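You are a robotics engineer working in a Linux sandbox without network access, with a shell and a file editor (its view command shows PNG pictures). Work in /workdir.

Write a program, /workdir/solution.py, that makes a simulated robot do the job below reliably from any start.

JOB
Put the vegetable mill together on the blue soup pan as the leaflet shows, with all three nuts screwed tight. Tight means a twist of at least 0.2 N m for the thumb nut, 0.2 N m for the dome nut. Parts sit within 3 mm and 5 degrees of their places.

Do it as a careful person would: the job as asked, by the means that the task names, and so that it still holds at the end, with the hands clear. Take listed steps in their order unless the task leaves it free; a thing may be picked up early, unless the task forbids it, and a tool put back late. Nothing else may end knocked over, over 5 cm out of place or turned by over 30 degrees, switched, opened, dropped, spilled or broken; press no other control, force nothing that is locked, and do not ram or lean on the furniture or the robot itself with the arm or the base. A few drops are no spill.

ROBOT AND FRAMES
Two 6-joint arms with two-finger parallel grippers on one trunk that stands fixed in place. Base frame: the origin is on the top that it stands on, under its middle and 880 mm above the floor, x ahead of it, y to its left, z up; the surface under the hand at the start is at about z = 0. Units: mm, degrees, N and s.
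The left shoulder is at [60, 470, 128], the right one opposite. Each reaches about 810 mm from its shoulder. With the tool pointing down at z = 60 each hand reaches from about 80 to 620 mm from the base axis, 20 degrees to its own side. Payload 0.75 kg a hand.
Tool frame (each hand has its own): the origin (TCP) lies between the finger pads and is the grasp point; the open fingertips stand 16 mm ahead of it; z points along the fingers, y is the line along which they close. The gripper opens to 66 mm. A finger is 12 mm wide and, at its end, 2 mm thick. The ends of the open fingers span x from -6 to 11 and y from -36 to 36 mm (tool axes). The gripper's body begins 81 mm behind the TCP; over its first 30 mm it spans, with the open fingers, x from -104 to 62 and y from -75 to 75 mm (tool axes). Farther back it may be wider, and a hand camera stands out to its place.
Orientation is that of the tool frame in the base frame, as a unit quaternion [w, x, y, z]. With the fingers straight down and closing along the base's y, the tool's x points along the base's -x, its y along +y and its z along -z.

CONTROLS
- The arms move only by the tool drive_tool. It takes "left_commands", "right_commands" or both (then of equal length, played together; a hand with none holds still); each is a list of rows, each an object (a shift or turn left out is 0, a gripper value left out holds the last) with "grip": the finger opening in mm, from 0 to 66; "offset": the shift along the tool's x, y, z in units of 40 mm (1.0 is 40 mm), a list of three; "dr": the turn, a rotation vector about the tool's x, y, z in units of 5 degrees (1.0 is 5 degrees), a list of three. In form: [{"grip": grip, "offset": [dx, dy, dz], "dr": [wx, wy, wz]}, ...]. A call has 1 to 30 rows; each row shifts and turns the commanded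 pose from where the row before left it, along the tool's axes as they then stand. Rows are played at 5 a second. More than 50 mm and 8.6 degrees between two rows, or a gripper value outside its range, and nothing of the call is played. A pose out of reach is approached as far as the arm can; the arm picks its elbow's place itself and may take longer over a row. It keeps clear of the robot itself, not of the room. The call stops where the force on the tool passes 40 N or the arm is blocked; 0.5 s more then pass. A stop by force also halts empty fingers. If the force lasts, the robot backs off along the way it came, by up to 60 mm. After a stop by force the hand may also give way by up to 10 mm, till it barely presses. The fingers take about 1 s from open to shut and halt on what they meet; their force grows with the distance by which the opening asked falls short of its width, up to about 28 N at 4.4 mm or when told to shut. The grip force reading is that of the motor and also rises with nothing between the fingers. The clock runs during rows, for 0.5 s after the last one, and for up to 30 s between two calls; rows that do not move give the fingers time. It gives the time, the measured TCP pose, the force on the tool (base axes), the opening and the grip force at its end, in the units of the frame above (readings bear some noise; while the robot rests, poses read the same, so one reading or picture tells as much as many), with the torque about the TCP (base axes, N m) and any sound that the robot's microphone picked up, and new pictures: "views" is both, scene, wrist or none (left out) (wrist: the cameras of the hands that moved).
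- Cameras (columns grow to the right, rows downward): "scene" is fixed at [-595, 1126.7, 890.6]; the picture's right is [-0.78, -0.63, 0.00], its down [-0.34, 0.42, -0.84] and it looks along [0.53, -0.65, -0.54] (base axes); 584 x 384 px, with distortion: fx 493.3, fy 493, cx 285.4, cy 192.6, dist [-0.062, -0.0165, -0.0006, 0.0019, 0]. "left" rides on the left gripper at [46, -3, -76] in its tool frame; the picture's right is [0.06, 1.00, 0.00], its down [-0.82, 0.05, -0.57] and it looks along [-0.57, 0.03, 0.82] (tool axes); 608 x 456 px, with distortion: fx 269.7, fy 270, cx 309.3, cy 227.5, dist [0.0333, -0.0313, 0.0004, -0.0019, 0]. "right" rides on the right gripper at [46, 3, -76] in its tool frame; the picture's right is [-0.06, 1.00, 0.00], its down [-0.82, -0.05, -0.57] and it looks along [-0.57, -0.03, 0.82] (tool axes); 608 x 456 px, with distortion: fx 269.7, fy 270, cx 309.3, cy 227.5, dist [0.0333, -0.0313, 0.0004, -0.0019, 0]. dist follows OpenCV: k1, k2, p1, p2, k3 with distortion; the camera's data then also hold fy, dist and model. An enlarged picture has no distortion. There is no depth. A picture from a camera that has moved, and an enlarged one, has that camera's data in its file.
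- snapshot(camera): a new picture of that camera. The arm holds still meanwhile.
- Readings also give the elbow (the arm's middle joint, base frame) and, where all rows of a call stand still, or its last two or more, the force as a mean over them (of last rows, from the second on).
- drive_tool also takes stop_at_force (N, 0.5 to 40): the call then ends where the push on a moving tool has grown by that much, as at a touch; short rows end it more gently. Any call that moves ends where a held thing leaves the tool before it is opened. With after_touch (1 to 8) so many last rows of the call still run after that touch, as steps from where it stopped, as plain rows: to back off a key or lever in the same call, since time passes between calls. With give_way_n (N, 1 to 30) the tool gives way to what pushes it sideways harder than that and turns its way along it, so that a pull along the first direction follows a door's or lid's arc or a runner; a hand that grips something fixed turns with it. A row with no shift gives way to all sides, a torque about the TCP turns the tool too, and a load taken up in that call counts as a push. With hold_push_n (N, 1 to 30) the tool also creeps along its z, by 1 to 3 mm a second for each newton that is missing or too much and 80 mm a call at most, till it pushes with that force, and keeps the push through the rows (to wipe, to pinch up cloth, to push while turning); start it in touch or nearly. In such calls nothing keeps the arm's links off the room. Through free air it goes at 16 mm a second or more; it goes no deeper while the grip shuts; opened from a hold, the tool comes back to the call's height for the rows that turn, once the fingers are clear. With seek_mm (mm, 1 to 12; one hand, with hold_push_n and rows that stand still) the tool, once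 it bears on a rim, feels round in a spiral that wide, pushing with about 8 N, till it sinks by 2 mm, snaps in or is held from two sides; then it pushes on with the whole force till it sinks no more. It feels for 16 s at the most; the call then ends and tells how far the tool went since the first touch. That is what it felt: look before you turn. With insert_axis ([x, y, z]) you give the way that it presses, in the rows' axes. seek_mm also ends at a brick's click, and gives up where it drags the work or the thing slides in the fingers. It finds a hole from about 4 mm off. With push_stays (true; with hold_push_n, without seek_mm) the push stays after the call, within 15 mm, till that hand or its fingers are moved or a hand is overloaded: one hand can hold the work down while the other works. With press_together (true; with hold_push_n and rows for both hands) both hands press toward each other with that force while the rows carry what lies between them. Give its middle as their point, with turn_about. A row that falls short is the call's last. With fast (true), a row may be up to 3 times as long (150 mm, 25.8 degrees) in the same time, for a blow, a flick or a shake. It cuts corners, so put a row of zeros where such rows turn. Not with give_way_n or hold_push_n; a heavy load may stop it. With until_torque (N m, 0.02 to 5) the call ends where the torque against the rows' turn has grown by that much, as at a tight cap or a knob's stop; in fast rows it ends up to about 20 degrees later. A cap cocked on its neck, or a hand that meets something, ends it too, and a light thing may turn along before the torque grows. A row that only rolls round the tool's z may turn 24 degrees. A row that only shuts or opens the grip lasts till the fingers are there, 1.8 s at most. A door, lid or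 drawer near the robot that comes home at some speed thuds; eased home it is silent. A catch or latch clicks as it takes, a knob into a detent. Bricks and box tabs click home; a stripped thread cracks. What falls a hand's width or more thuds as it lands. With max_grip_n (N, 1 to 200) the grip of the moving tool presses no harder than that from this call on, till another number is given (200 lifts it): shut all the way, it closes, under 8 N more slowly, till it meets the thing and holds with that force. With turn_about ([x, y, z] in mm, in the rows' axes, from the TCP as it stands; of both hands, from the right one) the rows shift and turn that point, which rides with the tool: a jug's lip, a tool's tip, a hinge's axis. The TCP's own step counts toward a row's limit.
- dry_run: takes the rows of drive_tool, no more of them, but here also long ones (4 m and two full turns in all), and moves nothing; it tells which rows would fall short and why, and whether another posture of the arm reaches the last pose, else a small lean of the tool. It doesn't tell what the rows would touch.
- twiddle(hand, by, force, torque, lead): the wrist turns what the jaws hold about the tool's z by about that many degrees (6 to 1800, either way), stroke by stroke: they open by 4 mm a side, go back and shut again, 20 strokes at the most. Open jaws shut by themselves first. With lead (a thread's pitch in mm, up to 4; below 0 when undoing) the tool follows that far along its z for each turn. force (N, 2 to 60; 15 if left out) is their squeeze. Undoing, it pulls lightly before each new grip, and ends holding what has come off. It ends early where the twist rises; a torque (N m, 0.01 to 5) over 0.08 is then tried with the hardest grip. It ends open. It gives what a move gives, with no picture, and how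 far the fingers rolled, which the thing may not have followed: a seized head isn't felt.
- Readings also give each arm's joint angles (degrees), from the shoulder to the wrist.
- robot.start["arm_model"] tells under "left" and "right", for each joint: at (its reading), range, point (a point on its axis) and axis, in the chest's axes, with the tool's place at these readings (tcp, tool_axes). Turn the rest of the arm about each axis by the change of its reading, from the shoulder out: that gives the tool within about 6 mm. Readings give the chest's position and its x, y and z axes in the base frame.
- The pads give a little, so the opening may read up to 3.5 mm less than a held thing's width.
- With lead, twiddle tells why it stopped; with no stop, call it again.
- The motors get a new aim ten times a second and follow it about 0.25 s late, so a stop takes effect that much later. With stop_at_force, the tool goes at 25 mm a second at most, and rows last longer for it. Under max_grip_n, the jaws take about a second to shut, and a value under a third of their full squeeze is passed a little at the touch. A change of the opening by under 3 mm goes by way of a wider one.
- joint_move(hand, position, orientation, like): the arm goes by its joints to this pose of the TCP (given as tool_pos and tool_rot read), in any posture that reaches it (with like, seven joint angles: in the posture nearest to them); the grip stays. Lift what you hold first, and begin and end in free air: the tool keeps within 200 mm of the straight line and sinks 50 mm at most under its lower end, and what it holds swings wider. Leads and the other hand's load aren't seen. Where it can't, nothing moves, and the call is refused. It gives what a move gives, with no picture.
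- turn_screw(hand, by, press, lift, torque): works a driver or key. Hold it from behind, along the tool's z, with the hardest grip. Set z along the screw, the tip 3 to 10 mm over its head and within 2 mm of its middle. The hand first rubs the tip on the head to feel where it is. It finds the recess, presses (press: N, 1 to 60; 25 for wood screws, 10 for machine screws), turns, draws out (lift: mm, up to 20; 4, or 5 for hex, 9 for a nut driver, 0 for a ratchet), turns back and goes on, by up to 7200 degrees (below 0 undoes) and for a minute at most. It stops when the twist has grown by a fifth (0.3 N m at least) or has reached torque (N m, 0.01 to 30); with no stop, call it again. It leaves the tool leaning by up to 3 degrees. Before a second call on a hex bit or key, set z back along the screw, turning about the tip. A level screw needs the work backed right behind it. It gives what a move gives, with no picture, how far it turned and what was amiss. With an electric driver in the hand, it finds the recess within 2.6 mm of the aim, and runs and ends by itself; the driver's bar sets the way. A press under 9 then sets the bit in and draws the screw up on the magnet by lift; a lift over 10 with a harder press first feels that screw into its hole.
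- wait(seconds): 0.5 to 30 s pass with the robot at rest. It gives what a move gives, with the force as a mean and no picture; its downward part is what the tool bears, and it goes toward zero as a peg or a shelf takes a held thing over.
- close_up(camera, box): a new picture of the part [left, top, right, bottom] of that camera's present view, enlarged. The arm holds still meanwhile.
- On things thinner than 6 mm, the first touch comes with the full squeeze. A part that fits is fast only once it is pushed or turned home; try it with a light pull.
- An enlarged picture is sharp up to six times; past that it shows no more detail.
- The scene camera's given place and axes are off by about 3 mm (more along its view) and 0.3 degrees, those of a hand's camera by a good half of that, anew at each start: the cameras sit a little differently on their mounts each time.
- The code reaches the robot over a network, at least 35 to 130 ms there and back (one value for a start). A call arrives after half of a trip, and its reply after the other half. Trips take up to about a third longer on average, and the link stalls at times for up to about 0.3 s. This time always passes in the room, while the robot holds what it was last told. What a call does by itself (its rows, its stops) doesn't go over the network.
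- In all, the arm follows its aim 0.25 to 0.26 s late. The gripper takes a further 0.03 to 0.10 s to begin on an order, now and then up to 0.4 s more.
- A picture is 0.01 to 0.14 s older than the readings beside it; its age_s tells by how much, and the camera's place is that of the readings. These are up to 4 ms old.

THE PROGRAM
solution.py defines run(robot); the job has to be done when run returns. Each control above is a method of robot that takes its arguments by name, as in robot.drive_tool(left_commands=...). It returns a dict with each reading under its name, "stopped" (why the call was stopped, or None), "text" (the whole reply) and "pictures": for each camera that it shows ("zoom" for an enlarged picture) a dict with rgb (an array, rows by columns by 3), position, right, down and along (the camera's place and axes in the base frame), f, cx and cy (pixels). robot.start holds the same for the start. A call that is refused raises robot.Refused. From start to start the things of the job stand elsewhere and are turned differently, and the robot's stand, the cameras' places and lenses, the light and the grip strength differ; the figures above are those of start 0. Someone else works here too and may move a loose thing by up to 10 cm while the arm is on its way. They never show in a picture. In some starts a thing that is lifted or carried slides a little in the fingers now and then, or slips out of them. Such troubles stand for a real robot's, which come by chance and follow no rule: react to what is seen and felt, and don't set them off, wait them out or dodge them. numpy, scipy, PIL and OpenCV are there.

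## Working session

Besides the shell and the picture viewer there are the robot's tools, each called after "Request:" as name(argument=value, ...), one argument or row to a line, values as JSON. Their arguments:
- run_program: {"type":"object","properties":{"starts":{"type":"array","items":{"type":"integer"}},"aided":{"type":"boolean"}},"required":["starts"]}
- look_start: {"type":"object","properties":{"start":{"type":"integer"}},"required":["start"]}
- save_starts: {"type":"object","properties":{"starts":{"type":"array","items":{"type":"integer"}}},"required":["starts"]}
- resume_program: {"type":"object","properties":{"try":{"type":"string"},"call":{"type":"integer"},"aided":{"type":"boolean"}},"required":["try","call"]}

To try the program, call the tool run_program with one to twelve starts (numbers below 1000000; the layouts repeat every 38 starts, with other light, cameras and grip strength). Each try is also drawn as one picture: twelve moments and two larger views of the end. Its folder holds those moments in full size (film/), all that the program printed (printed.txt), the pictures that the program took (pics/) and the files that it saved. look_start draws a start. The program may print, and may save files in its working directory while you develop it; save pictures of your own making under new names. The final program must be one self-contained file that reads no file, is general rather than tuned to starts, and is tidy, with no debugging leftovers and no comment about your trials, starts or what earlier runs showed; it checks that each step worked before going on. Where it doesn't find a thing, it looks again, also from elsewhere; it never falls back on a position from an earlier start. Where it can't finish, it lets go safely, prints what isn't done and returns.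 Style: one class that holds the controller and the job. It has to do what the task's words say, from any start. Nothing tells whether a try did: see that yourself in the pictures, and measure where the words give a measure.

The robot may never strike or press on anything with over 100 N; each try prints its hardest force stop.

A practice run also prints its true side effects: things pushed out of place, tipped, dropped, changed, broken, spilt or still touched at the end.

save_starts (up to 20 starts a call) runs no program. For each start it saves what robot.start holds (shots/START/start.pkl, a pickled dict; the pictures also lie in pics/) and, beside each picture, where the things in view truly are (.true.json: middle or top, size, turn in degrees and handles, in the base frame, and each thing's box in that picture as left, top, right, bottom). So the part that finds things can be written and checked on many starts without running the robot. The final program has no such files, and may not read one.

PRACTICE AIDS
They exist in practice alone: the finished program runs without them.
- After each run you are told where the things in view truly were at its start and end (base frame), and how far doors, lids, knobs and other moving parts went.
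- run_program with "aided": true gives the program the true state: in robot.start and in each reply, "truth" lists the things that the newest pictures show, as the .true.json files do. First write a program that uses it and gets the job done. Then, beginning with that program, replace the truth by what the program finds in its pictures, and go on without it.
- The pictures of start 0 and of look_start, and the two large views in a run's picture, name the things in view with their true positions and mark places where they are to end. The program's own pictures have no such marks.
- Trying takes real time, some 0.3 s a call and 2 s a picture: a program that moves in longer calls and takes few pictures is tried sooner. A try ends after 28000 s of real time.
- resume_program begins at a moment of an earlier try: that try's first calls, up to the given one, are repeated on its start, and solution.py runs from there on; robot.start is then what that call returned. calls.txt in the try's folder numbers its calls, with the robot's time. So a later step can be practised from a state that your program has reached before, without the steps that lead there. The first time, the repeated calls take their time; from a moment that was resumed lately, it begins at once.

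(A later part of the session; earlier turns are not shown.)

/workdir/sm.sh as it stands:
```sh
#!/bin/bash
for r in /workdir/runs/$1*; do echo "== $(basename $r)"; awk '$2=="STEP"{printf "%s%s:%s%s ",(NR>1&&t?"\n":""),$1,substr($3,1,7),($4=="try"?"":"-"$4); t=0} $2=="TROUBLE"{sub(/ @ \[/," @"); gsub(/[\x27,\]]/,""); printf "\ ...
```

Request:
run_program(
  starts=[57,44,55,48,52,81,39,59],
  aided=true,
)

```text
start 57: the program ran to its end; ended at 1218 s after 1090 calls; force stops 0; side effects: none; picture: runs/046_start57/film.png
truly, at the start (base frame, mm): enamel soup pan middle [333.0, 379.0, 43.0], turned -87.0 degrees; mill bowl middle [174.0, 682.0, 47.0], turned -97.0 degrees; sieve disc middle [238.0, 170.0, 18.0], turned 90.0 degrees; mill paddle middle [365.0, 146.0, 58.0], turned 180.0 degrees; mill spring middle [425.0, 12.0, 29.0], turned 90.0 degrees; cross bar middle [310.0, 67.0, 25.0], turned 0.0 degrees; mill crank middle [115.0, 42.0, 25.0], turned 176.0 degrees; thumb nut middle [378.0, 12.0, 17.0], turned 90.0 degrees; thumb nut middle [330.0, 12.0, 17.0], turned 90.0 degrees; dome nut middle [244.0, 17.0, 19.0], turned 102.0 degrees; switch middle [564.0, 392.0, 20.0], turned to -7.0 degrees (shut -7.0, open 7.0); vegetable mill leaflet middle [306.0, -251.0, 133.0], turned -88.0 degrees; reamer middle [620.0, 190.0, 171.0], turned to 0.0 degrees (shut 0.0, open 90.0); mill parts board middle [310.0, 112.0, 13.0], turned -90.0 degrees; raclette pan middle [594.0, 464.0, 47.0], turned -90.0 degrees; citrus press middle [591.0, 190.0, 108.0], turned -90.0 degrees
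truly, at the end (base frame, mm): enamel soup pan middle [326.0, 337.0, 43.0], turned -90.0 degrees; mill bowl middle [371.0, 337.0, 120.0], turned 89.0 degrees; sieve disc middle [329.0, 338.0, 85.0], turned 171.0 degrees; mill paddle middle [329.0, 338.0, 131.0], turned -124.0 degrees; cross bar middle [328.0, 338.0, 151.0], turned 89.0 degrees; mill crank middle [309.0, 309.0, 180.0], turned -124.0 degrees; thumb nut middle [325.0, 230.0, 163.0], turned -64.0 degrees; thumb nut middle [330.0, 446.0, 163.0], turned 65.0 degrees; dome nut middle [329.0, 337.0, 186.0], turned -62.0 degrees; vegetable mill leaflet middle [306.0, -251.0, 133.0], turned -88.0 degrees
truly, parts that move: switch turns from -7 (shut) to 7 (open) degrees: -7 at the start, -7 to -7 on the way, -7 at the end; reamer turns from 0 (shut) to 90 (open) degrees: 0 at the start, 0 to 0 on the way, 0 at the end; arm turns from 80 (shut) to 0 (open) degrees: 79.9 at the start, 79.9 to 79.9 on the way, 79.9 at the end; third upper bench drawer from the left slides from 0 (shut) to 405 (open) mm: 0 at the start, 0 to 0 on the way, 0 at the end; lid turns from 0 (shut) to 100 (open) degrees: -0 at the start, -0 to -0 on the way, -0 at the end; lid turns from 0 (shut) to 88 (open) degrees: -0 at the start, -0 to -0 on the way, -0 at the end; switch turns from -7 (shut) to 7 (open) degrees: -7 at the start, -7 to -7 on the way, -7 at the end; switch turns from -7 (shut) to 7 (open) degrees: -7 at the start, -7 to -7 on the way, -7 at the end
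Setback: stopped in row 9 (left hand): the held thing left the tool; the commanded pose is now the measured one.
Setback: the nut 1 does not go down.
Setback: the nut 1 does not go down.
Setback: no hand reaches the knob.
Setback: no hand reaches the knob.
Setback: no hand reaches the knob.
Setback: no hand reaches the knob.
Setback: no hand reaches the knob.
Setback: no hand reaches the knob.
Setback: no hand reaches the knob.
Setback: no hand reaches the knob.
Not done: screw the dome nut tight; turn the crank along the bar; centre the bowl.

start 44: the program ran to its end; ended at 1684 s after 1274 calls; force stops 0; side effects: none; picture: runs/046_start44/film.png
truly, at the start (base frame, mm): enamel soup pan middle [310.0, 370.0, 43.0], turned -90.0 degrees; mill bowl middle [138.0, 664.0, 47.0], turned -88.0 degrees; sieve disc middle [238.0, 170.0, 18.0], turned 90.0 degrees; mill paddle middle [382.0, 170.0, 62.0], turned 90.0 degrees; mill spring middle [425.0, 12.0, 29.0], turned 90.0 degrees; cross bar middle [310.0, 67.0, 25.0], turned 0.0 degrees; mill crank middle [133.0, 247.0, 25.0], turned 89.0 degrees; thumb nut middle [294.0, 17.0, 17.0], turned 26.0 degrees; thumb nut middle [116.0, 90.0, 8.0], turned 144.0 degrees; dome nut middle [112.0, -44.0, 10.0], turned 80.0 degrees; vegetable mill leaflet middle [298.0, -267.0, 133.0], turned -91.0 degrees; lid middle [617.0, -370.0, 94.0], turned to -0.0 degrees (shut 0.0, open 100.0); mill parts board middle [310.0, 112.0, 13.0], turned -90.0 degrees; reamer middle [620.0, 190.0, 171.0], turned to 0.0 degrees (shut 0.0, open 90.0); waffle iron middle [607.0, -370.0, 43.0], turned -90.0 degrees; arm middle [682.0, 190.0, 367.0], turned to 79.9 degrees (shut 80.0, open 0.0)
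truly, at the end (base frame, mm): enamel soup pan middle [306.0, 332.0, 43.0], turned -94.0 degrees; mill bowl middle [262.0, 335.0, 120.0], turned -94.0 degrees; sieve disc middle [306.0, 333.0, 85.0], turned 146.0 degrees; mill paddle middle [306.0, 333.0, 131.0], turned -98.0 degrees; mill spring middle [307.0, 333.0, 126.0], turned 144.0 degrees; cross bar middle [306.0, 333.0, 151.0], turned -94.0 degrees; mill crank middle [305.0, 298.0, 182.0], turned -91.0 degrees; thumb nut middle [313.0, 440.0, 163.0], turned -108.0 degrees; thumb nut middle [298.0, 225.0, 163.0], turned 140.0 degrees; dome nut middle [306.0, 331.0, 180.0], turned 76.0 degrees; vegetable mill leaflet middle [298.0, -267.0, 133.0], turned -91.0 degrees
truly, parts that move: lid turns from 0 (shut) to 100 (open) degrees: -0 at the start, -0 to -0 on the way, -0 at the end; reamer turns from 0 (shut) to 90 (open) degrees: 0 at the start, 0 to 0 on the way, 0 at the end; arm turns from 80 (shut) to 0 (open) degrees: 79.9 at the start, 79.9 to 79.9 on the way, 79.9 at the end; third upper bench drawer from the left slides from 0 (shut) to 405 (open) mm: 0 at the start, 0 to 0 on the way, 0 at the end; switch turns from -7 (shut) to 7 (open) degrees: -7 at the start, -7 to -7 on the way, -7 at the end; lid turns from 0 (shut) to 100 (open) degrees: -0 at the start, -0 to -0 on the way, -0 at the end; lid turns from 0 (shut) to 88 (open) degrees: -0 at the start, -0 to -0 on the way, -0 at the end; lid turns from 0 (shut) to 88 (open) degrees: -0 at the start, -0 to -0 on the way, -0 at the end
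Setback: the paddle does not go home.
Setback: the nut 2 does not go home.
Setback: the nut 2 does not go down.

start 55: the program ran to its end; ended at 1721 s after 1412 calls; force stops 0; side effects: none; picture: runs/046_start55/film.png
truly, at the start (base frame, mm): enamel soup pan middle [360.0, 32.0, 43.0], turned -85.0 degrees; mill bowl middle [335.0, 346.0, 47.0], turned -105.0 degrees; sieve disc middle [288.0, -180.0, 18.0], turned 90.0 degrees; mill paddle middle [432.0, -180.0, 62.0], turned 90.0 degrees; mill spring middle [475.0, -338.0, 29.0], turned 90.0 degrees; cross bar middle [360.0, -283.0, 25.0], turned 0.0 degrees; mill crank middle [71.0, -176.0, 25.0], turned -58.0 degrees; thumb nut middle [428.0, -338.0, 17.0], turned 90.0 degrees; thumb nut middle [175.0, -288.0, 8.0], turned 11.0 degrees; dome nut middle [322.0, -352.0, 19.0], turned 88.0 degrees; lever middle [412.0, 620.0, 189.0], turned to 0.1 degrees (shut 0.0, open 85.0); vegetable mill leaflet middle [318.0, -610.0, 133.0], turned -84.0 degrees; nutcracker middle [335.0, 620.0, 34.0], turned -90.0 degrees; mill parts board middle [360.0, -238.0, 13.0], turned -90.0 degrees; sandwich press plate middle [653.0, 560.0, 93.0], turned to -0.0 degrees (shut 0.0, open 100.0); switch middle [552.0, -432.0, 22.0], turned to -7.0 degrees (shut -7.0, open 7.0)
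truly, at the end (base frame, mm): enamel soup pan middle [366.0, 26.0, 43.0], turned -87.0 degrees; mill bowl middle [408.0, 38.0, 120.0], turned 105.0 degrees; sieve disc middle [365.0, 28.0, 85.0], turned -61.0 degrees; mill paddle middle [365.0, 27.0, 131.0], turned -90.0 degrees; mill spring middle [365.0, 27.0, 126.0], turned -122.0 degrees; cross bar middle [365.0, 27.0, 151.0], turned -75.0 degrees; mill crank middle [366.0, -7.0, 182.0], turned -89.0 degrees; thumb nut middle [338.0, 132.0, 163.0], turned -63.0 degrees; thumb nut middle [393.0, -77.0, 163.0], turned -104.0 degrees; dome nut middle [365.0, 26.0, 180.0], turned -142.0 degrees; switch middle [614.0, 42.0, 20.0], turned to -7.0 degrees (shut -7.0, open 7.0); vegetable mill leaflet middle [318.0, -610.0, 133.0], turned -84.0 degrees; mill parts board middle [360.0, -238.0, 13.0], turned -90.0 degrees; raclette pan middle [644.0, 114.0, 47.0], turned -90.0 degrees; reamer middle [670.0, -160.0, 171.0], turned to 0.0 degrees (shut 0.0, open 90.0); raclette grill middle [690.0, 170.0, 59.0], turned -90.0 degrees
truly, parts that move: lever turns from 0 (shut) to 85 (open) degrees: 0.1 at the start, 0.1 to 0.1 on the way, 0.1 at the end; sandwich press plate turns from 0 (shut) to 100 (open) degrees: -0 at the start, -0 to -0 on the way, -0 at the end; switch turns from -7 (shut) to 7 (open) degrees: -7 at the start, -7 to -7 on the way, -7 at the end; reamer turns from 0 (shut) to 90 (open) degrees: 0 at the start, 0 to 0 on the way, 0 at the end; arm turns from 80 (shut) to 0 (open) degrees: 79.9 at the start, 79.9 to 79.9 on the way, 79.9 at the end; lid turns from 0 (shut) to 88 (open) degrees: -0 at the start, -0 to -0 on the way, -0 at the end; sandwich press switch turns from -7 (shut) to 7 (open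) degrees: -7 at the start, -7 to -7 on the way, -7 at the end; switch turns from -7 (shut) to 7 (open) degrees: -7 at the start, -7 to -7 on the way, -7 at the end
Setback: the bowl is not where it was.
Setback: the spring does not go home.
Setback: the bar does not go home.
Setback: the bar does not go home.
Setback: the bar does not go home.
Setback: the bar does not go home.
Setback: the bar does not go home.
Setback: the bar does not go home.
Setback: the nut 2 does not go home.
Setback: the nut 2 does not go down.
Setback: the dome does not go down.
Setback: the crank is not where it was.

start 48: the program ran to its end; ended at 2463 s after 2255 calls; force stops 0; side effects: none; picture: runs/046_start48/film.png
truly, at the start (base frame, mm): enamel soup pan middle [310.0, 320.0, 43.0], turned -90.0 degrees; mill bowl middle [300.0, 604.0, 47.0], turned 180.0 degrees; sieve disc middle [238.0, 120.0, 18.0], turned 90.0 degrees; mill paddle middle [382.0, 120.0, 62.0], turned 90.0 degrees; mill spring middle [425.0, -38.0, 29.0], turned 90.0 degrees; cross bar middle [310.0, 17.0, 25.0], turned 0.0 degrees; mill crank middle [81.0, 8.0, 25.0], turned -80.0 degrees; thumb nut middle [229.0, -45.0, 17.0], turned -31.0 degrees; thumb nut middle [375.0, -42.0, 17.0], turned -63.0 degrees; dome nut middle [286.0, -38.0, 19.0], turned 90.0 degrees; mill parts board middle [310.0, 62.0, 13.0], turned -90.0 degrees; vegetable mill leaflet middle [303.0, -307.0, 133.0], turned -89.0 degrees; switch middle [502.0, -132.0, 22.0], turned to -7.0 degrees (shut -7.0, open 7.0); switch middle [564.0, 342.0, 20.0], turned to -7.0 degrees (shut -7.0, open 7.0); raclette pan middle [594.0, 414.0, 47.0], turned -90.0 degrees; lid middle [619.0, -120.0, 120.0],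 turned to -0.0 degrees (shut 0.0, open 88.0)
truly, at the end (base frame, mm): enamel soup pan middle [309.0, 318.0, 43.0], turned -93.0 degrees; mill bowl middle [353.0, 316.0, 120.0], turned 88.0 degrees; sieve disc middle [310.0, 317.0, 85.0], turned 103.0 degrees; mill paddle middle [309.0, 318.0, 131.0], turned 88.0 degrees; mill spring middle [309.0, 319.0, 126.0], turned -24.0 degrees; cross bar middle [309.0, 318.0, 151.0], turned -92.0 degrees; mill crank middle [308.0, 352.0, 182.0], turned 90.0 degrees; thumb nut middle [306.0, 210.0, 163.0], turned 20.0 degrees; thumb nut middle [313.0, 425.0, 163.0], turned 0.0 degrees; dome nut middle [308.0, 319.0, 180.0], turned 25.0 degrees; vegetable mill leaflet middle [303.0, -307.0, 133.0], turned -89.0 degrees
truly, parts that move: switch turns from -7 (shut) to 7 (open) degrees: -7 at the start, -7 to -7 on the way, -7 at the end; switch turns from -7 (shut) to 7 (open) degrees: -7 at the start, -7 to -7 on the way, -7 at the end; lid turns from 0 (shut) to 88 (open) degrees: -0 at the start, -0 to -0 on the way, -0 at the end; reamer turns from 0 (shut) to 90 (open) degrees: 0 at the start, 0 to 0 on the way, 0 at the end; switch turns from -7 (shut) to 7 (open) degrees: -7 at the start, -7 to -7 on the way, -7 at the end; arm turns from 80 (shut) to 0 (open) degrees: 79.9 at the start, 79.9 to 79.9 on the way, 79.9 at the end; third upper bench drawer from the left slides from 0 (shut) to 405 (open) mm: 0 at the start, 0 to 0 on the way, 0 at the end; fourth upper bench drawer from the left slides from 0 (shut) to 405 (open) mm: 0 at the start, 0 to 0 on the way, 0 at the end
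Setback: the nut 1 does not go down.
Setback: the nut 2 does not go home.
Setback: the nut 2 does not go down.
Setback: the nut 2 does not go down.
Setback: the nut 2 does not go down.
Setback: the nut 2 does not go down.
Setback: the nut 2 does not go down.

start 52: the program ran to its end; ended at 2087 s after 1706 calls; force stops 0; side effects: none; picture: runs/046_start52/film.png
truly, at the start (base frame, mm): enamel soup pan middle [374.0, 239.0, 43.0], turned -92.0 degrees; mill bowl middle [380.0, 557.0, 47.0], turned -12.0 degrees; sieve disc middle [169.0, 67.0, 14.0], turned -169.0 degrees; mill paddle middle [432.0, 20.0, 62.0], turned 90.0 degrees; mill spring middle [475.0, -138.0, 29.0], turned 90.0 degrees; cross bar middle [360.0, -83.0, 25.0], turned 0.0 degrees; mill crank middle [111.0, -125.0, 25.0], turned -11.0 degrees; thumb nut middle [428.0, -138.0, 17.0], turned 90.0 degrees; thumb nut middle [333.0, 1.0, 17.0], turned -2.0 degrees; dome nut middle [294.0, -127.0, 19.0], turned 63.0 degrees; mill parts board middle [360.0, -38.0, 13.0], turned -90.0 degrees; vegetable mill leaflet middle [357.0, -401.0, 133.0], turned -93.0 degrees; switch middle [552.0, -232.0, 22.0], turned to -7.0 degrees (shut -7.0, open 7.0); lid middle [669.0, -220.0, 120.0], turned to -0.0 degrees (shut 0.0, open 88.0); reamer middle [670.0, 40.0, 171.0], turned to 0.0 degrees (shut 0.0, open 90.0); switch middle [614.0, 242.0, 20.0], turned to -7.0 degrees (shut -7.0, open 7.0)
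truly, at the end (base frame, mm): enamel soup pan middle [390.0, 227.0, 43.0], turned -98.0 degrees; mill bowl middle [346.0, 233.0, 120.0], turned -98.0 degrees; sieve disc middle [389.0, 227.0, 85.0], turned -132.0 degrees; mill paddle middle [390.0, 226.0, 131.0], turned -100.0 degrees; mill spring middle [389.0, 226.0, 126.0], turned 3.0 degrees; cross bar middle [390.0, 227.0, 151.0], turned -99.0 degrees; mill crank middle [386.0, 192.0, 182.0], turned -96.0 degrees; thumb nut middle [374.0, 120.0, 163.0], turned -64.0 degrees; thumb nut middle [405.0, 334.0, 163.0], turned -66.0 degrees; dome nut middle [390.0, 225.0, 180.0], turned -7.0 degrees; vegetable mill leaflet middle [357.0, -401.0, 133.0], turned -93.0 degrees; fourth upper bench drawer from the left middle [163.0, -401.0, -126.0], slid to 0.0 (shut 0.0, open 405.0)
truly, parts that move: switch turns from -7 (shut) to 7 (open) degrees: -7 at the start, -7 to -7 on the way, -7 at the end; lid turns from 0 (shut) to 88 (open) degrees: -0 at the start, -0 to -0 on the way, -0 at the end; reamer turns from 0 (shut) to 90 (open) degrees: 0 at the start, 0 to 0 on the way, 0 at the end; switch turns from -7 (shut) to 7 (open) degrees: -7 at the start, -7 to -7 on the way, -7 at the end; switch turns from -7 (shut) to 7 (open) degrees: -7 at the start, -7 to -7 on the way, -7 at the end; fourth upper bench drawer from the left slides from 0 (shut) to 405 (open) mm: 0 at the start, 0 to 0 on the way, 0 at the end; lever turns from 0 (shut) to 85 (open) degrees: 0.1 at the start, 0.1 to 0.1 on the way, 0.1 at the end; second upper bench drawer from the left slides from 0 (shut) to 405 (open) mm: 0 at the start, 0 to 0 on the way, 0 at the end
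Setback: the nut 1 does not go down.
Setback: the nut 1 does not go down.
Setback: the nut 1 does not go down.
Setback: the fingers missed the dome.
Setback: the bar has moved.
Setback: the crank has moved.

start 81: the program ran to its end; ended at 1466 s after 1107 calls; force stops 0; side effects: none; picture: runs/046_start81/film.png
truly, at the start (base frame, mm): enamel soup pan middle [313.0, 242.0, 43.0], turned -177.0 degrees; mill bowl middle [308.0, 524.0, 47.0], turned 173.0 degrees; sieve disc middle [238.0, 20.0, 18.0], turned 90.0 degrees; mill paddle middle [382.0, 20.0, 62.0], turned 90.0 degrees; mill spring middle [425.0, -138.0, 29.0], turned 90.0 degrees; cross bar middle [310.0, -83.0, 25.0], turned 0.0 degrees; thumb nut middle [287.0, -135.0, 17.0], turned 11.0 degrees; thumb nut middle [385.0, -137.0, 17.0], turned 110.0 degrees; mill parts board middle [310.0, -38.0, 13.0], turned -90.0 degrees; switch middle [502.0, -232.0, 22.0], turned to -7.0 degrees (shut -7.0, open 7.0); lid middle [619.0, -220.0, 120.0], turned to -0.0 degrees (shut 0.0, open 88.0); reamer middle [620.0, 40.0, 171.0], turned to 0.0 degrees (shut 0.0, open 90.0); vegetable mill leaflet middle [294.0, -403.0, 133.0], turned -85.0 degrees; switch middle [564.0, 242.0, 20.0], turned to -7.0 degrees (shut -7.0, open 7.0); citrus press middle [591.0, 40.0, 108.0], turned -90.0 degrees; egg cooker middle [614.0, -220.0, 37.0], turned -90.0 degrees
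truly, at the end (base frame, mm): enamel soup pan middle [311.0, 246.0, 43.0], turned -176.0 degrees; mill bowl middle [308.0, 290.0, 120.0], turned -176.0 degrees; sieve disc middle [312.0, 248.0, 85.0], turned 120.0 degrees; mill paddle middle [311.0, 247.0, 131.0], turned 179.0 degrees; mill spring middle [311.0, 248.0, 126.0], turned -112.0 degrees; cross bar middle [311.0, 247.0, 151.0], turned 4.0 degrees; mill crank middle [277.0, 245.0, 182.0], turned -176.0 degrees; thumb nut middle [419.0, 254.0, 163.0], turned 175.0 degrees; thumb nut middle [204.0, 239.0, 163.0], turned 34.0 degrees; dome nut middle [310.0, 247.0, 180.0], turned -115.0 degrees; vegetable mill leaflet middle [294.0, -403.0, 133.0], turned -85.0 degrees
truly, parts that move: switch turns from -7 (shut) to 7 (open) degrees: -7 at the start, -7 to -7 on the way, -7 at the end; lid turns from 0 (shut) to 88 (open) degrees: -0 at the start, -0 to -0 on the way, -0 at the end; reamer turns from 0 (shut) to 90 (open) degrees: 0 at the start, 0 to 0 on the way, 0 at the end; switch turns from -7 (shut) to 7 (open) degrees: -7 at the start, -7 to -7 on the way, -7 at the end; switch turns from -7 (shut) to 7 (open) degrees: -7 at the start, -7 to -7 on the way, -7 at the end; arm turns from 80 (shut) to 0 (open) degrees: 79.9 at the start, 79.9 to 79.9 on the way, 79.9 at the end; switch turns from -7 (shut) to 7 (open) degrees: -7 at the start, -7 to -7 on the way, -7 at the end; lid turns from 0 (shut) to 88 (open) degrees: -0 at the start, -0 to -0 on the way, -0 at the end
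Setback: the dome does not go down.

start 39: the program ran to its end; ended at 696 s after 609 calls; force stops 0; side effects: none; picture: runs/046_start39/film.png
truly, at the start (base frame, mm): enamel soup pan middle [332.0, 178.0, 43.0], turned -84.0 degrees; mill bowl middle [347.0, 508.0, 47.0], turned -170.0 degrees; sieve disc middle [288.0, -30.0, 18.0], turned 90.0 degrees; mill paddle middle [432.0, -30.0, 62.0], turned 90.0 degrees; mill spring middle [475.0, -188.0, 29.0], turned 90.0 degrees; cross bar middle [360.0, -133.0, 25.0], turned 0.0 degrees; mill crank middle [267.0, -188.0, 34.0], turned -180.0 degrees; dome nut middle [391.0, -188.0, 19.0], turned 41.0 degrees; mill parts board middle [360.0, -88.0, 13.0], turned -90.0 degrees; reamer middle [670.0, -10.0, 171.0], turned to 0.0 degrees (shut 0.0, open 90.0); vegetable mill leaflet middle [353.0, -459.0, 133.0], turned -92.0 degrees; switch middle [614.0, 192.0, 20.0], turned to -7.0 degrees (shut -7.0, open 7.0); citrus press middle [641.0, -10.0, 108.0], turned -90.0 degrees; switch middle [552.0, -282.0, 22.0], turned to -7.0 degrees (shut -7.0, open 7.0); raclette pan middle [644.0, 264.0, 47.0], turned -90.0 degrees; arm middle [732.0, -10.0, 367.0], turned to 79.9 degrees (shut 80.0, open 0.0)
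truly, at the end (base frame, mm): enamel soup pan middle [328.0, 180.0, 43.0], turned -87.0 degrees; mill bowl middle [366.0, 160.0, 120.0], turned 63.0 degrees; sieve disc middle [326.0, 180.0, 85.0], turned 70.0 degrees; mill paddle middle [326.0, 180.0, 131.0], turned -132.0 degrees; mill spring middle [326.0, 180.0, 126.0], turned -148.0 degrees; cross bar middle [327.0, 180.0, 151.0], turned 63.0 degrees; mill crank middle [267.0, -188.0, 34.0], turned -180.0 degrees; thumb nut middle [121.0, -135.0, 8.0], turned 80.0 degrees; thumb nut middle [278.0, 84.0, 163.0], turned -29.0 degrees; dome nut middle [391.0, -188.0, 19.0], turned 41.0 degrees; vegetable mill leaflet middle [353.0, -459.0, 133.0], turned -92.0 degrees; fourth upper bench drawer from the left middle [163.0, -451.0, -126.0], slid to 0.0 (shut 0.0, open 405.0)
truly, parts that move: reamer turns from 0 (shut) to 90 (open) degrees: 0 at the start, 0 to 0 on the way, 0 at the end; switch turns from -7 (shut) to 7 (open) degrees: -7 at the start, -7 to -7 on the way, -7 at the end; switch turns from -7 (shut) to 7 (open) degrees: -7 at the start, -7 to -7 on the way, -7 at the end; arm turns from 80 (shut) to 0 (open) degrees: 79.9 at the start, 79.9 to 79.9 on the way, 79.9 at the end; lid turns from 0 (shut) to 88 (open) degrees: -0 at the start, -0 to -0 on the way, -0 at the end; switch turns from -7 (shut) to 7 (open) degrees: -7 at the start, -7 to -7 on the way, -7 at the end; lever turns from 0 (shut) to 85 (open) degrees: 0.1 at the start, 0.1 to 0.1 on the way, 0.1 at the end; second upper bench drawer from the left slides from 0 (shut) to 405 (open) mm: 0 at the start, 0 to 0 on the way, 0 at the end
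Setback: the disc has moved.
Setback: the spring does not go home.
Setback: the nut 1 does not go home.
Setback: the bowl is not where it was.
Setback: the bowl is not where it was.
Setback: the bowl is not where it was.
Setback: the bowl is not where it was.
Setback: the bowl is not where it was.
Setback: the nut 1 is not where it was.
Setback: the nut 1 does not go down.
Not done: screw thumb nut 1 tight; screw thumb nut 2 tight; put the crank in place; screw the dome nut tight; turn the crank along the bar; centre the bowl.

start 59: the program ran to its end; ended at 666 s after 404 calls; force stops 0; side effects: mill bowl is still touched; picture: runs/046_start59/film.png
truly, at the start (base frame, mm): enamel soup pan middle [294.0, 386.0, 43.0], turned -3.0 degrees; mill bowl middle [200.0, 698.0, 47.0], turned -167.0 degrees; sieve disc middle [238.0, 170.0, 18.0], turned 90.0 degrees; mill paddle middle [382.0, 170.0, 62.0], turned 90.0 degrees; mill spring middle [425.0, 12.0, 29.0], turned 90.0 degrees; cross bar middle [310.0, 67.0, 25.0], turned 0.0 degrees; mill crank middle [217.0, 12.0, 34.0], turned -180.0 degrees; thumb nut middle [378.0, 12.0, 17.0], turned 90.0 degrees; thumb nut middle [108.0, 51.0, 8.0], turned 25.0 degrees; dome nut middle [329.0, 4.0, 19.0], turned 45.0 degrees; vegetable mill leaflet middle [318.0, -257.0, 133.0], turned -87.0 degrees; switch middle [489.0, -430.0, 28.0], turned to -7.0 degrees (shut -7.0, open 7.0); lid middle [617.0, -370.0, 94.0], turned to -0.0 degrees (shut 0.0, open 100.0); mill parts board middle [310.0, 112.0, 13.0], turned -90.0 degrees; reamer middle [620.0, 190.0, 171.0], turned to 0.0 degrees (shut 0.0, open 90.0); arm middle [682.0, 190.0, 367.0], turned to 79.9 degrees (shut 80.0, open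 0.0)
truly, at the end (base frame, mm): enamel soup pan middle [365.0, 368.0, 43.0], turned -7.0 degrees; mill bowl middle [207.0, 367.0, 315.0], turned 160.0 degrees; sieve disc middle [238.0, 170.0, 18.0], turned 90.0 degrees; mill paddle middle [382.0, 170.0, 62.0], turned 90.0 degrees; cross bar middle [310.0, 67.0, 25.0], turned 0.0 degrees; mill crank middle [217.0, 12.0, 34.0], turned -180.0 degrees; thumb nut middle [108.0, 51.0, 8.0], turned 25.0 degrees; vegetable mill leaflet middle [318.0, -257.0, 133.0], turned -87.0 degrees; switch middle [489.0, -430.0, 28.0], turned to -7.0 degrees (shut -7.0, open 7.0); mill parts board middle [310.0, 112.0, 13.0], turned -90.0 degrees
truly, parts that move: switch turns from -7 (shut) to 7 (open) degrees: -7 at the start, -7 to -7 on the way, -7 at the end; lid turns from 0 (shut) to 100 (open) degrees: -0 at the start, -0 to -0 on the way, -0 at the end; reamer turns from 0 (shut) to 90 (open) degrees: 0 at the start, 0 to 0 on the way, 0 at the end; arm turns from 80 (shut) to 0 (open) degrees: 79.9 at the start, 79.9 to 79.9 on the way, 79.9 at the end; third upper bench drawer from the left slides from 0 (shut) to 405 (open) mm: 0 at the start, 0 to 0 on the way, 0 at the end; switch turns from -7 (shut) to 7 (open) degrees: -7 at the start, -7 to -7 on the way, -7 at the end; switch turns from -7 (shut) to 7 (open) degrees: -7 at the start, -7 to -7 on the way, -7 at the end; lid turns from 0 (shut) to 100 (open) degrees: -0 at the start, -0 to -0 on the way, -0 at the end
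Setback: the pan is not where it was.
Setback: the pan was not found.
Setback: the pan was not found.
Setback: the pan was not found.
Setback: the pan was not found.
Setback: the pan was not found.
Setback: the pan was not found.
Setback: the pan was not found.
Not done: put the bowl in place; put the disc in place; put the paddle in place; put the spring in place; put the bar in place; screw thumb nut 1 tight; screw thumb nut 2 tight; put the crank in place; screw the dome nut tight; turn the crank along the bar; centre the bowl.
Setback: the bowl is not where it was.
```

```bash
cd /workdir; awk 'NR%8==1' mem.txt; ./sm.sh 046
```

```text
== 046_start39
0:get_bea 54:bring_p 54:install-bowl 91:install-disc 
   94 TROUBLE the disc has moved @install pick pick reach
94:install-disc 130:install-paddle 164:install-spring 
   236 TROUBLE the spring does not go home @install place
237:install-spring 282:install-bar 353:fasten-nut 
   379 TROUBLE the nut 1 does not go home @fasten install place
380:fasten-nut 
   415 TROUBLE the bowl is not where it was @fasten screw expect
417:fasten-nut 
   437 TROUBLE the bowl is not where it was @fasten screw expect
439:fasten-nut 
   454 TROUBLE the bowl is not where it was @fasten screw expect
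456:fasten-nut 
   470 TROUBLE the bowl is not where it was @fasten screw expect
472:fasten-nut 
   487 TROUBLE the bowl is not where it was @fasten screw expect
489:fasten-nut 
   503 TROUBLE the nut 1 is not where it was @fasten screw expect
505:fasten-nut 
   604 TROUBLE the nut 1 does not go down @fasten screw
607:leave 
609 END clock 696 cpu 69 
== 046_start44
0:get_bea 52:bring_p 72:install-bowl 106:install-disc 138:install-paddle 
   169 TROUBLE the paddle does not go home @install place
170:install-paddle 193:install-spring 256:install-bar 298:fasten-nut 501:fasten-nut 
   525 TROUBLE the nut 2 does not go home @fasten install place
526:fasten-nut 
   716 TROUBLE the nut 2 does not go down @fasten screw
719:fasten-nut 905:fit_cra 949:fasten-dome 1197:align_c 1231:centre_ 1272:leave 
1274 END clock 1684 cpu 105 
== 046_start48
0:get_bea 34:bring_p 34:install-bowl 69:install-disc 102:install-paddle 137:install-spring 268:install-bar 307:fasten-nut 
   532 TROUBLE the nut 1 does not go down @fasten screw
535:fasten-nut 697:fasten-nut 
   722 TROUBLE the nut 2 does not go home @fasten install place
723:fasten-nut 
   926 TROUBLE the nut 2 does not go down @fasten screw
929:fasten-nut 
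   1115 TROUBLE the nut 2 does not go down @fasten screw
1118:fasten-nut 
   1303 TROUBLE the nut 2 does not go down @fasten screw
1306:fasten-nut 
   1508 TROUBLE the nut 2 does not go down @fasten screw
1511:fasten-nut 
   1686 TROUBLE the nut 2 does not go down @fasten screw
1689:fasten-nut 1843:fit_cra 1891:fasten-dome 2139:align_c 2175:centre_ 2253:leave 
2255 END clock 2462 cpu 123 
== 046_start52
0:get_bea 54:bring_p 54:install-bowl 89:install-disc 119:install-paddle 153:install-spring 249:install-bar 293:fasten-nut 
   535 TROUBLE the nut 1 does not go down @fasten screw
538:fasten-nut 
   740 TROUBLE the nut 1 does not go down @fasten screw
743:fasten-nut 
   955 TROUBLE the nut 1 does not go down @fasten screw
958:fasten-nut 1003:fasten-nut 1197:fit_cra 1249:fasten-dome 
   1462 TROUBLE the fingers missed the dome @fasten screw close_on close_on
1467:fasten-dome 
   1486 TROUBLE the bar has moved @fasten centre_bowl slide slide reach
1486:fasten-dome 
   1537 TROUBLE the crank has moved @fasten hold_crank reach
1537:fasten-dome 1613:align_c 1662:centre_ 1704:leave 
1706 END clock 2087 cpu 143 
== 046_start55
0:get_bea 34:bring_p 34:install-bowl 65:install-disc 
   81 TROUBLE the bowl is not where it was @install place expect
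81:install-disc 103:install-paddle 147:install-spring 
   181 TROUBLE the spring does not go home @install place
182:install-spring 229:install-bar 
   258 TROUBLE the bar does not go home @install place
259:install-bar 
   275 TROUBLE the bar does not go home @install place
276:install-bar 
   297 TROUBLE the bar does not go home @install place
298:install-bar 
   316 TROUBLE the bar does not go home @install place
317:install-bar 
   335 TROUBLE the bar does not go home @install place
336:install-bar 
   359 TROUBLE the bar does not go home @install place
360:install-bar 392:fasten-nut 567:fasten-nut 
   626 TROUBLE the nut 2 does not go home @fasten install place
627:fasten-nut 
   817 TROUBLE the nut 2 does not go down @fasten screw
820:fasten-nut 948:fit_cra 1002:fasten-dome 
   1231 TROUBLE the dome does not go down @fasten screw
1236:fasten-dome 1328:align_c 
   1358 TROUBLE the crank is not where it was @align_crank spin expect
1358:align_c 
   1412 TROUBLE the crank is not where it was @align_crank spin expect
1412 END clock 1721 cpu 98 
== 046_start57
0:get_bea 40:bring_p 62:install-bowl 
   75 TROUBLE stopped in row 9 (left hand): the held thing left the tool; the commanded pose is now the measured one @install place travel follow command command drive
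76:install-bowl 125:install-disc 157:install-paddle 189:install-spring 249:install-bar 293:fasten-nut 
   494 TROUBLE the nut 1 does not go down @fasten screw
497:fasten-nut 
   679 TROUBLE the nut 1 does not go down @fasten screw
682:fasten-nut 864:fasten-nut 1016:fit_cra 1059:fasten-dome 
   1088 TROUBLE no hand reaches the knob @fasten hold_crank
1088:fasten-dome 
   1088 TROUBLE no hand reaches the knob @fasten hold_crank
1088:fasten-dome 
   1088 TROUBLE no hand reaches the knob @fasten hold_crank
1088:fasten-dome 
   1088 TROUBLE no hand reaches the knob @fasten hold_crank
1088:fasten-dome 
   1088 TROUBLE no hand reaches the knob @fasten hold_crank
1088:fasten-dome 
   1088 TROUBLE no hand reaches the knob @fasten hold_crank
1088:fasten-dome 
   1088 TROUBLE no hand reaches the knob @fasten hold_crank
1088:fasten-dome 
   1088 TROUBLE no hand reaches the knob @fasten hold_crank
1088:leave 
1090 END clock 1218 cpu 77 
== 046_start59
0:get_bea 62:bring_p 79:install-bowl 
   94 TROUBLE the pan is not where it was @install place expect
94:install-bowl 
   138 TROUBLE the pan was not found @install need
138:install-bowl 
   181 TROUBLE the pan was not found @install need
181:install-bowl 
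   225 TROUBLE the pan was not found @install need
225:install-bowl 
   268 TROUBLE the pan was not found @install need
268:install-bowl 
   311 TROUBLE the pan was not found @install need
311:install-bowl 
   355 TROUBLE the pan was not found @install need
355:install-bowl 
   399 TROUBLE the pan was not found @install need
399:leave 
   402 TROUBLE the bowl is not where it was @leave place expect
402:leave 
404 END clock 666 cpu 111
== 046_start81
0:get_bea 44:bring_p 44:install-bowl 78:install-disc 108:install-paddle 143:install-spring 236:install-bar 281:fasten-nut 465:fasten-nut 616:fit_cra 668:fasten-dome 
   785 TROUBLE the dome does not go down @fasten screw
789:fasten-dome 1030:align_c 1059:centre_ 1105:leave 
1107 END clock 1466 cpu 105 awk: fatal: cannot open file `mem.txt' for reading: No such file or directory
```

```bash
cd /workdir; cat > nl.sh <<'E'
#!/bin/bash
# per-grip nut log: run from to
awk -v a=$2 -v b=$3 '$1>=a&&$1<=b{ if($2=="STEP"||$2=="TROUBLE") printf "\n%s",substr($0,1,70); if($2=="closed") {printf "\n %s c%s",$1,$NF; n=0}; if($2=="roll"){ big=($3>100); tw=$NF; sub(/^0\./,"",tw); if(big) printf " [%s q%s %s %s %s]",($4=="stop"?"S":""),$(NF-5),$(NF-4),$(NF-3),tw; else {split($(NF-4),p,"/"); sub(/rel/,"",p[1]); if(n==0) printf " %s %s",$(NF-4),$(NF-3); printf " %s:%s",p[1],tw; n++} } } END{print ""}' /workdir/runs/$1/out.txt
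E
chmod +x nl.sh; ./nl.sh 046_start81 281 1030 | cut -c1-170
```

```text
281 STEP fasten nut 1 try 0 clock 352 cpu 43
 294 c24.6
 327 c24.2 [ q160 rel-67/z162/y-177 Fz-0 07]
 333 c25.3 [ q160 rel-28/z159/y-178 Fz3 04]
 340 c25.8 [ q159 rel8/z159/y-177 Fz0 04]
 346 c25.8 [ q160 rel45/z158/y-178 Fz-0 05]
 353 c25.3 [ q160 rel81/z157/y-179 Fz2 01]
 361 c23.9 [ q160 rel119/z158/y179 Fz0 03]
 369 c24.6 [S q79 rel-114/z156/y174 Fz1 -0.09]
 376 c25.8 rel-67/z155/y173 Fz20 -67:03 -70:01 -75:03 -79:04 -82:07 -87:04 -91:03 -95:06 -98:03 -102:05 -106:05 -110:05
 396 c25.8 [S q-149 rel-124/z155/y171 Fz0 -0.12] rel-124/z155/y171 Fz2 -124:-0.02
 403 c25.1 rel-127/z155/y171 Fz10 -127:15 -131:21 -134:26 -137:29 -141:34 -145:38 -148:46
 417 c25.8 rel-149/z155/y169 Fz-0 -149:28 -149:15 -149:00 -149:-0.01
 428 c25.8 rel-149/z155/y168 Fz7 -149:23 -149:22 -149:09 -149:02 -149:-0.01
 440 c25.8 rel-149/z155/y167 Fz0 -149:25 -150:23 -150:17 -150:10 -150:-0.02
 452 c25.8 rel-150/z155/y166 Fz1 -150:31 -150:24 -150:24 -151:18 -151:11 -151:02
465 STEP fasten nut 2 try 0 clock 611 cpu 51
 476 c24.6
 507 c25.3 [ q159 rel58/z160/y164 Fz0 01]
 514 c25.5 [ q160 rel95/z160/y165 Fz0 04]
 520 c25.8 [ q160 rel133/z158/y165 Fz3 03]
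 526 c25.5 [ q160 rel167/z158/y166 Fz1 03]
 532 c24.4 [ q160 rel-159/z157/y167 Fz1 05]
 538 c24.6 [ q160 rel-118/z155/y167 Fz3 05]
 544 c25.1 [S q72 rel13/z157/y169 Fz-6 -0.15]
 553 c25.3 rel11/z155/y169 Fz-0 11:21 10:01 10:13 10:-0.01
 565 c25.5 rel7/z155/y169 Fz-0 7:21 4:20 5:12 4:-0.03 4:00
 578 c25.8 rel3/z155/y168 Fz6 3:23 1:23 0:21 0:11 0:02 0:01
 592 c25.8 rel-2/z155/y167 Fz2 -2:28 -5:36 -7:33 -7:31 -6:24 -7:15 -7:03
 607 c25.3 rel-9/z155/y167 Fz10 -9:44 -9:-0.06
616 STEP fit_crank try 0 clock 824 cpu 57
 640 c19.8
668 STEP fasten dome try 0 clock 881 cpu 61
 684 c23.7
 725 c24.4 [ q160 rel-154/z174/y-108/o0 Fz13 04]
 735 c23.2 [ q160 rel-115/z174/y-110/o1 Fz10 01]
 746 c23.7 [ q160 rel-73/z172/y-110/o0 Fz8 02]
 756 c24.2 [ q160 rel-29/z172/y-109/o0 Fz19 -0.03]
 769 c23.9 [ q160 rel10/z171/y-108/o0 Fz8 04]
 779 c24.6 [ q160 rel48/z170/y-108/o3 Fz14 06]
785 TROUBLE the dome does not go down @ ['fasten', 'screw']
789 STEP fasten dome try 1 clock 1066 cpu 73
 814 c24.8
 858 c23.5 [S q113 rel134/z169/y-90/o4 Fz6 -0.02]
 868 c23.9 rel133/z169/y-92/o3 Fz18 133:03 133:07 130:08 129:10 128:-0.00
 881 c24.6 [S q-157 rel118/z169/y-89/o3 Fz0 -0.17] rel119/z169/y-90/o4 Fz-1 119:03
 889 c24.8 rel118/z169/y-93/o3 Fz8 118:04 119:09 117:20 113:19 110:19 106:18 103:17 99:16 95:22 92:20 88:21 84:22
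 911 c24.6 rel85/z169/y-95/o4 Fz-0 85:08 85:18 84:21 84:06 84:04
 925 c24.6 rel84/z169/y-94/o4 Fz11 84:16 84:11 84:05 84:-0.00
 938 c24.6 rel84/z170/y-96/o4 Fz-1 84:15 83:22 84:22 84:15 83:-0.01
 951 c24.6 rel84/z169/y-97/o4 Fz4 84:13 83:20 83:19 83:13 82:14 83:05
 965 c24.6 rel82/z169/y-95/o4 Fz9 82:09 82:21 82:17 82:11 81:17 81:00
 980 c24.6 rel82/z169/y-96/o5 Fz-1 82:10 81:21 81:21 80:25 81:18 81:20
 995 c24.8 rel80/z169/y-96/o4 Fz13 80:17 79:18 77:19 76:18 76:15 76:07
 1011 c24.8 rel76/z169/y-97/o5 Fz0 76:14 76:25 73:29 69:26 67:29 66:27 66:31 66:24 66:16
1030 STEP align_crank try 0 clock 1366 cpu 90
```

```bash
cd /workdir; ./nl.sh 046_start48 307 700 | cut -c1-170; grep -h -m3 -E "grasp_force" runs/046_start48/calls.txt | head -3; head -5 runs/046_start48/calls.txt | cut -c1-200
```

```text
307 STEP fasten nut 1 try 0 clock 340 cpu 34
 323 c24.9
 358 c24.6 [ q159 rel-4/z162/y89 Fz-0 03]
 365 c24.3 [ q159 rel41/z161/y89 Fz1 03]
 371 c24.3 [ q159 rel87/z158/y89 Fz8 06]
 378 c24.9 [ q159 rel133/z158/y89 Fz-0 03]
 387 c24.0 [ q159 rel176/z157/y90 Fz-0 02]
 393 c24.6 [ q159 rel-138/z156/y89 Fz3 06]
 400 c24.6 [S q117 rel-51/z157/y90 Fz0 -0.16]
 408 c24.9 rel-50/z155/y89 Fz8 -50:-0.06 -51:18 -55:18 -58:23 -58:-0.05
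 420 c25.8 rel-58/z155/y89 Fz6 -58:05 -58:-0.06 -58:00
 431 c25.8 [S q-140 rel-61/z155/y88 Fz0 -0.21]
 438 c25.8 rel-62/z155/y88 Fz0 -62:17 -62:-0.02 -62:03 -61:-0.00
 449 c25.8 rel-62/z155/y88 Fz0 -62:16 -62:02 -62:11 -62:-0.00
 459 c25.8 rel-62/z155/y87 Fz9 -62:08 -62:07 -62:05 -62:-0.05 -62:-0.02
 472 c25.8 [S q-156 rel-52/z155/y87 Fz1 -0.18] rel-51/z155/y87 Fz-0 -51:00
 478 c25.2 rel-50/z155/y86 Fz5 -50:06 -50:-0.03 -50:00
 487 c25.2 [S q-144 rel-55/z155/y85 Fz0 -0.17] rel-55/z155/y85 Fz-0 -55:-0.03
 493 c25.8 rel-55/z155/y85 Fz4 -55:09 -55:04 -55:-0.01
 502 c25.8 [S q-140 rel-59/z155/y85 Fz0 -0.21]
 509 c25.8 rel-59/z155/y85 Fz5 -59:15 -59:09 -59:02 -59:00 -59:-0.04
 521 c25.8 rel-59/z155/y84 Fz-0 -59:18 -59:10 -59:06 -59:-0.02 -59:01
532 TROUBLE the nut 1 does not go down @ ['fasten', 'screw']
535 STEP fasten nut 1 try 1 clock 620 cpu 43
 544 c25.8 rel-59/z155/y84 Fz15 -59:09 -59:05 -59:-0.05 -59:-0.01
 554 c25.8 [S q-158 rel-54/z155/y84 Fz0 -0.17] rel-54/z155/y84 Fz2 -54:-0.08
 559 c25.8 rel-54/z155/y84 Fz9 -54:14 -54:-0.06 -54:00
 567 c25.8 rel-54/z155/y84 Fz5 -54:08 -54:-0.03 -54:-0.03
 577 c25.5 [S q-140 rel-57/z155/y83 Fz-1 -0.19] rel-57/z155/y83 Fz-0 -57:-0.02
 584 c25.8 rel-57/z155/y82 Fz4 -57:18 -57:09 -57:05 -57:00
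 595 c25.8 rel-57/z155/y82 Fz-1 -57:15 -57:07 -58:07 -57:-0.06 -57:-0.06
 607 c25.8 rel-57/z155/y81 Fz8 -57:12 -57:07 -57:-0.01 -57:-0.01
 619 c25.8 [S q-157 rel-49/z155/y80 Fz-0 -0.11] rel-49/z155/y80 Fz0 -49:-0.00
 625 c25.5 rel-49/z155/y80 Fz10 -49:05 -49:01 -49:-0.05
 634 c25.5 [S q-140 rel-56/z155/y80 Fz-2 -0.17]
 640 c25.8 rel-58/z155/y79 Fz3 -58:22 -58:16 -58:10 -58:06 -58:-0.02
 653 c25.8 rel-60/z155/y78 Fz0 -60:19 -60:20 -60:13 -60:05 -60:-0.06
 665 c25.8 rel-62/z155/y77 Fz10 -62:25 -63:21 -64:21 -64:16 -64:11 -64:08 -64:-0.05
 680 c25.5 rel-66/z155/y75 Fz8 -66:29 -69:34 -68:30 -69:28 -69:23 -70:11 -70:06 -70:04 -70:-0.01
697 STEP fasten nut 2 try 0 clock 776 cpu 48
1 0.8 s drive_tool
2 1.8 s drive_tool
3 3.0 s drive_tool
4 7.0 s drive_tool
5 10.0 s drive_tool
```

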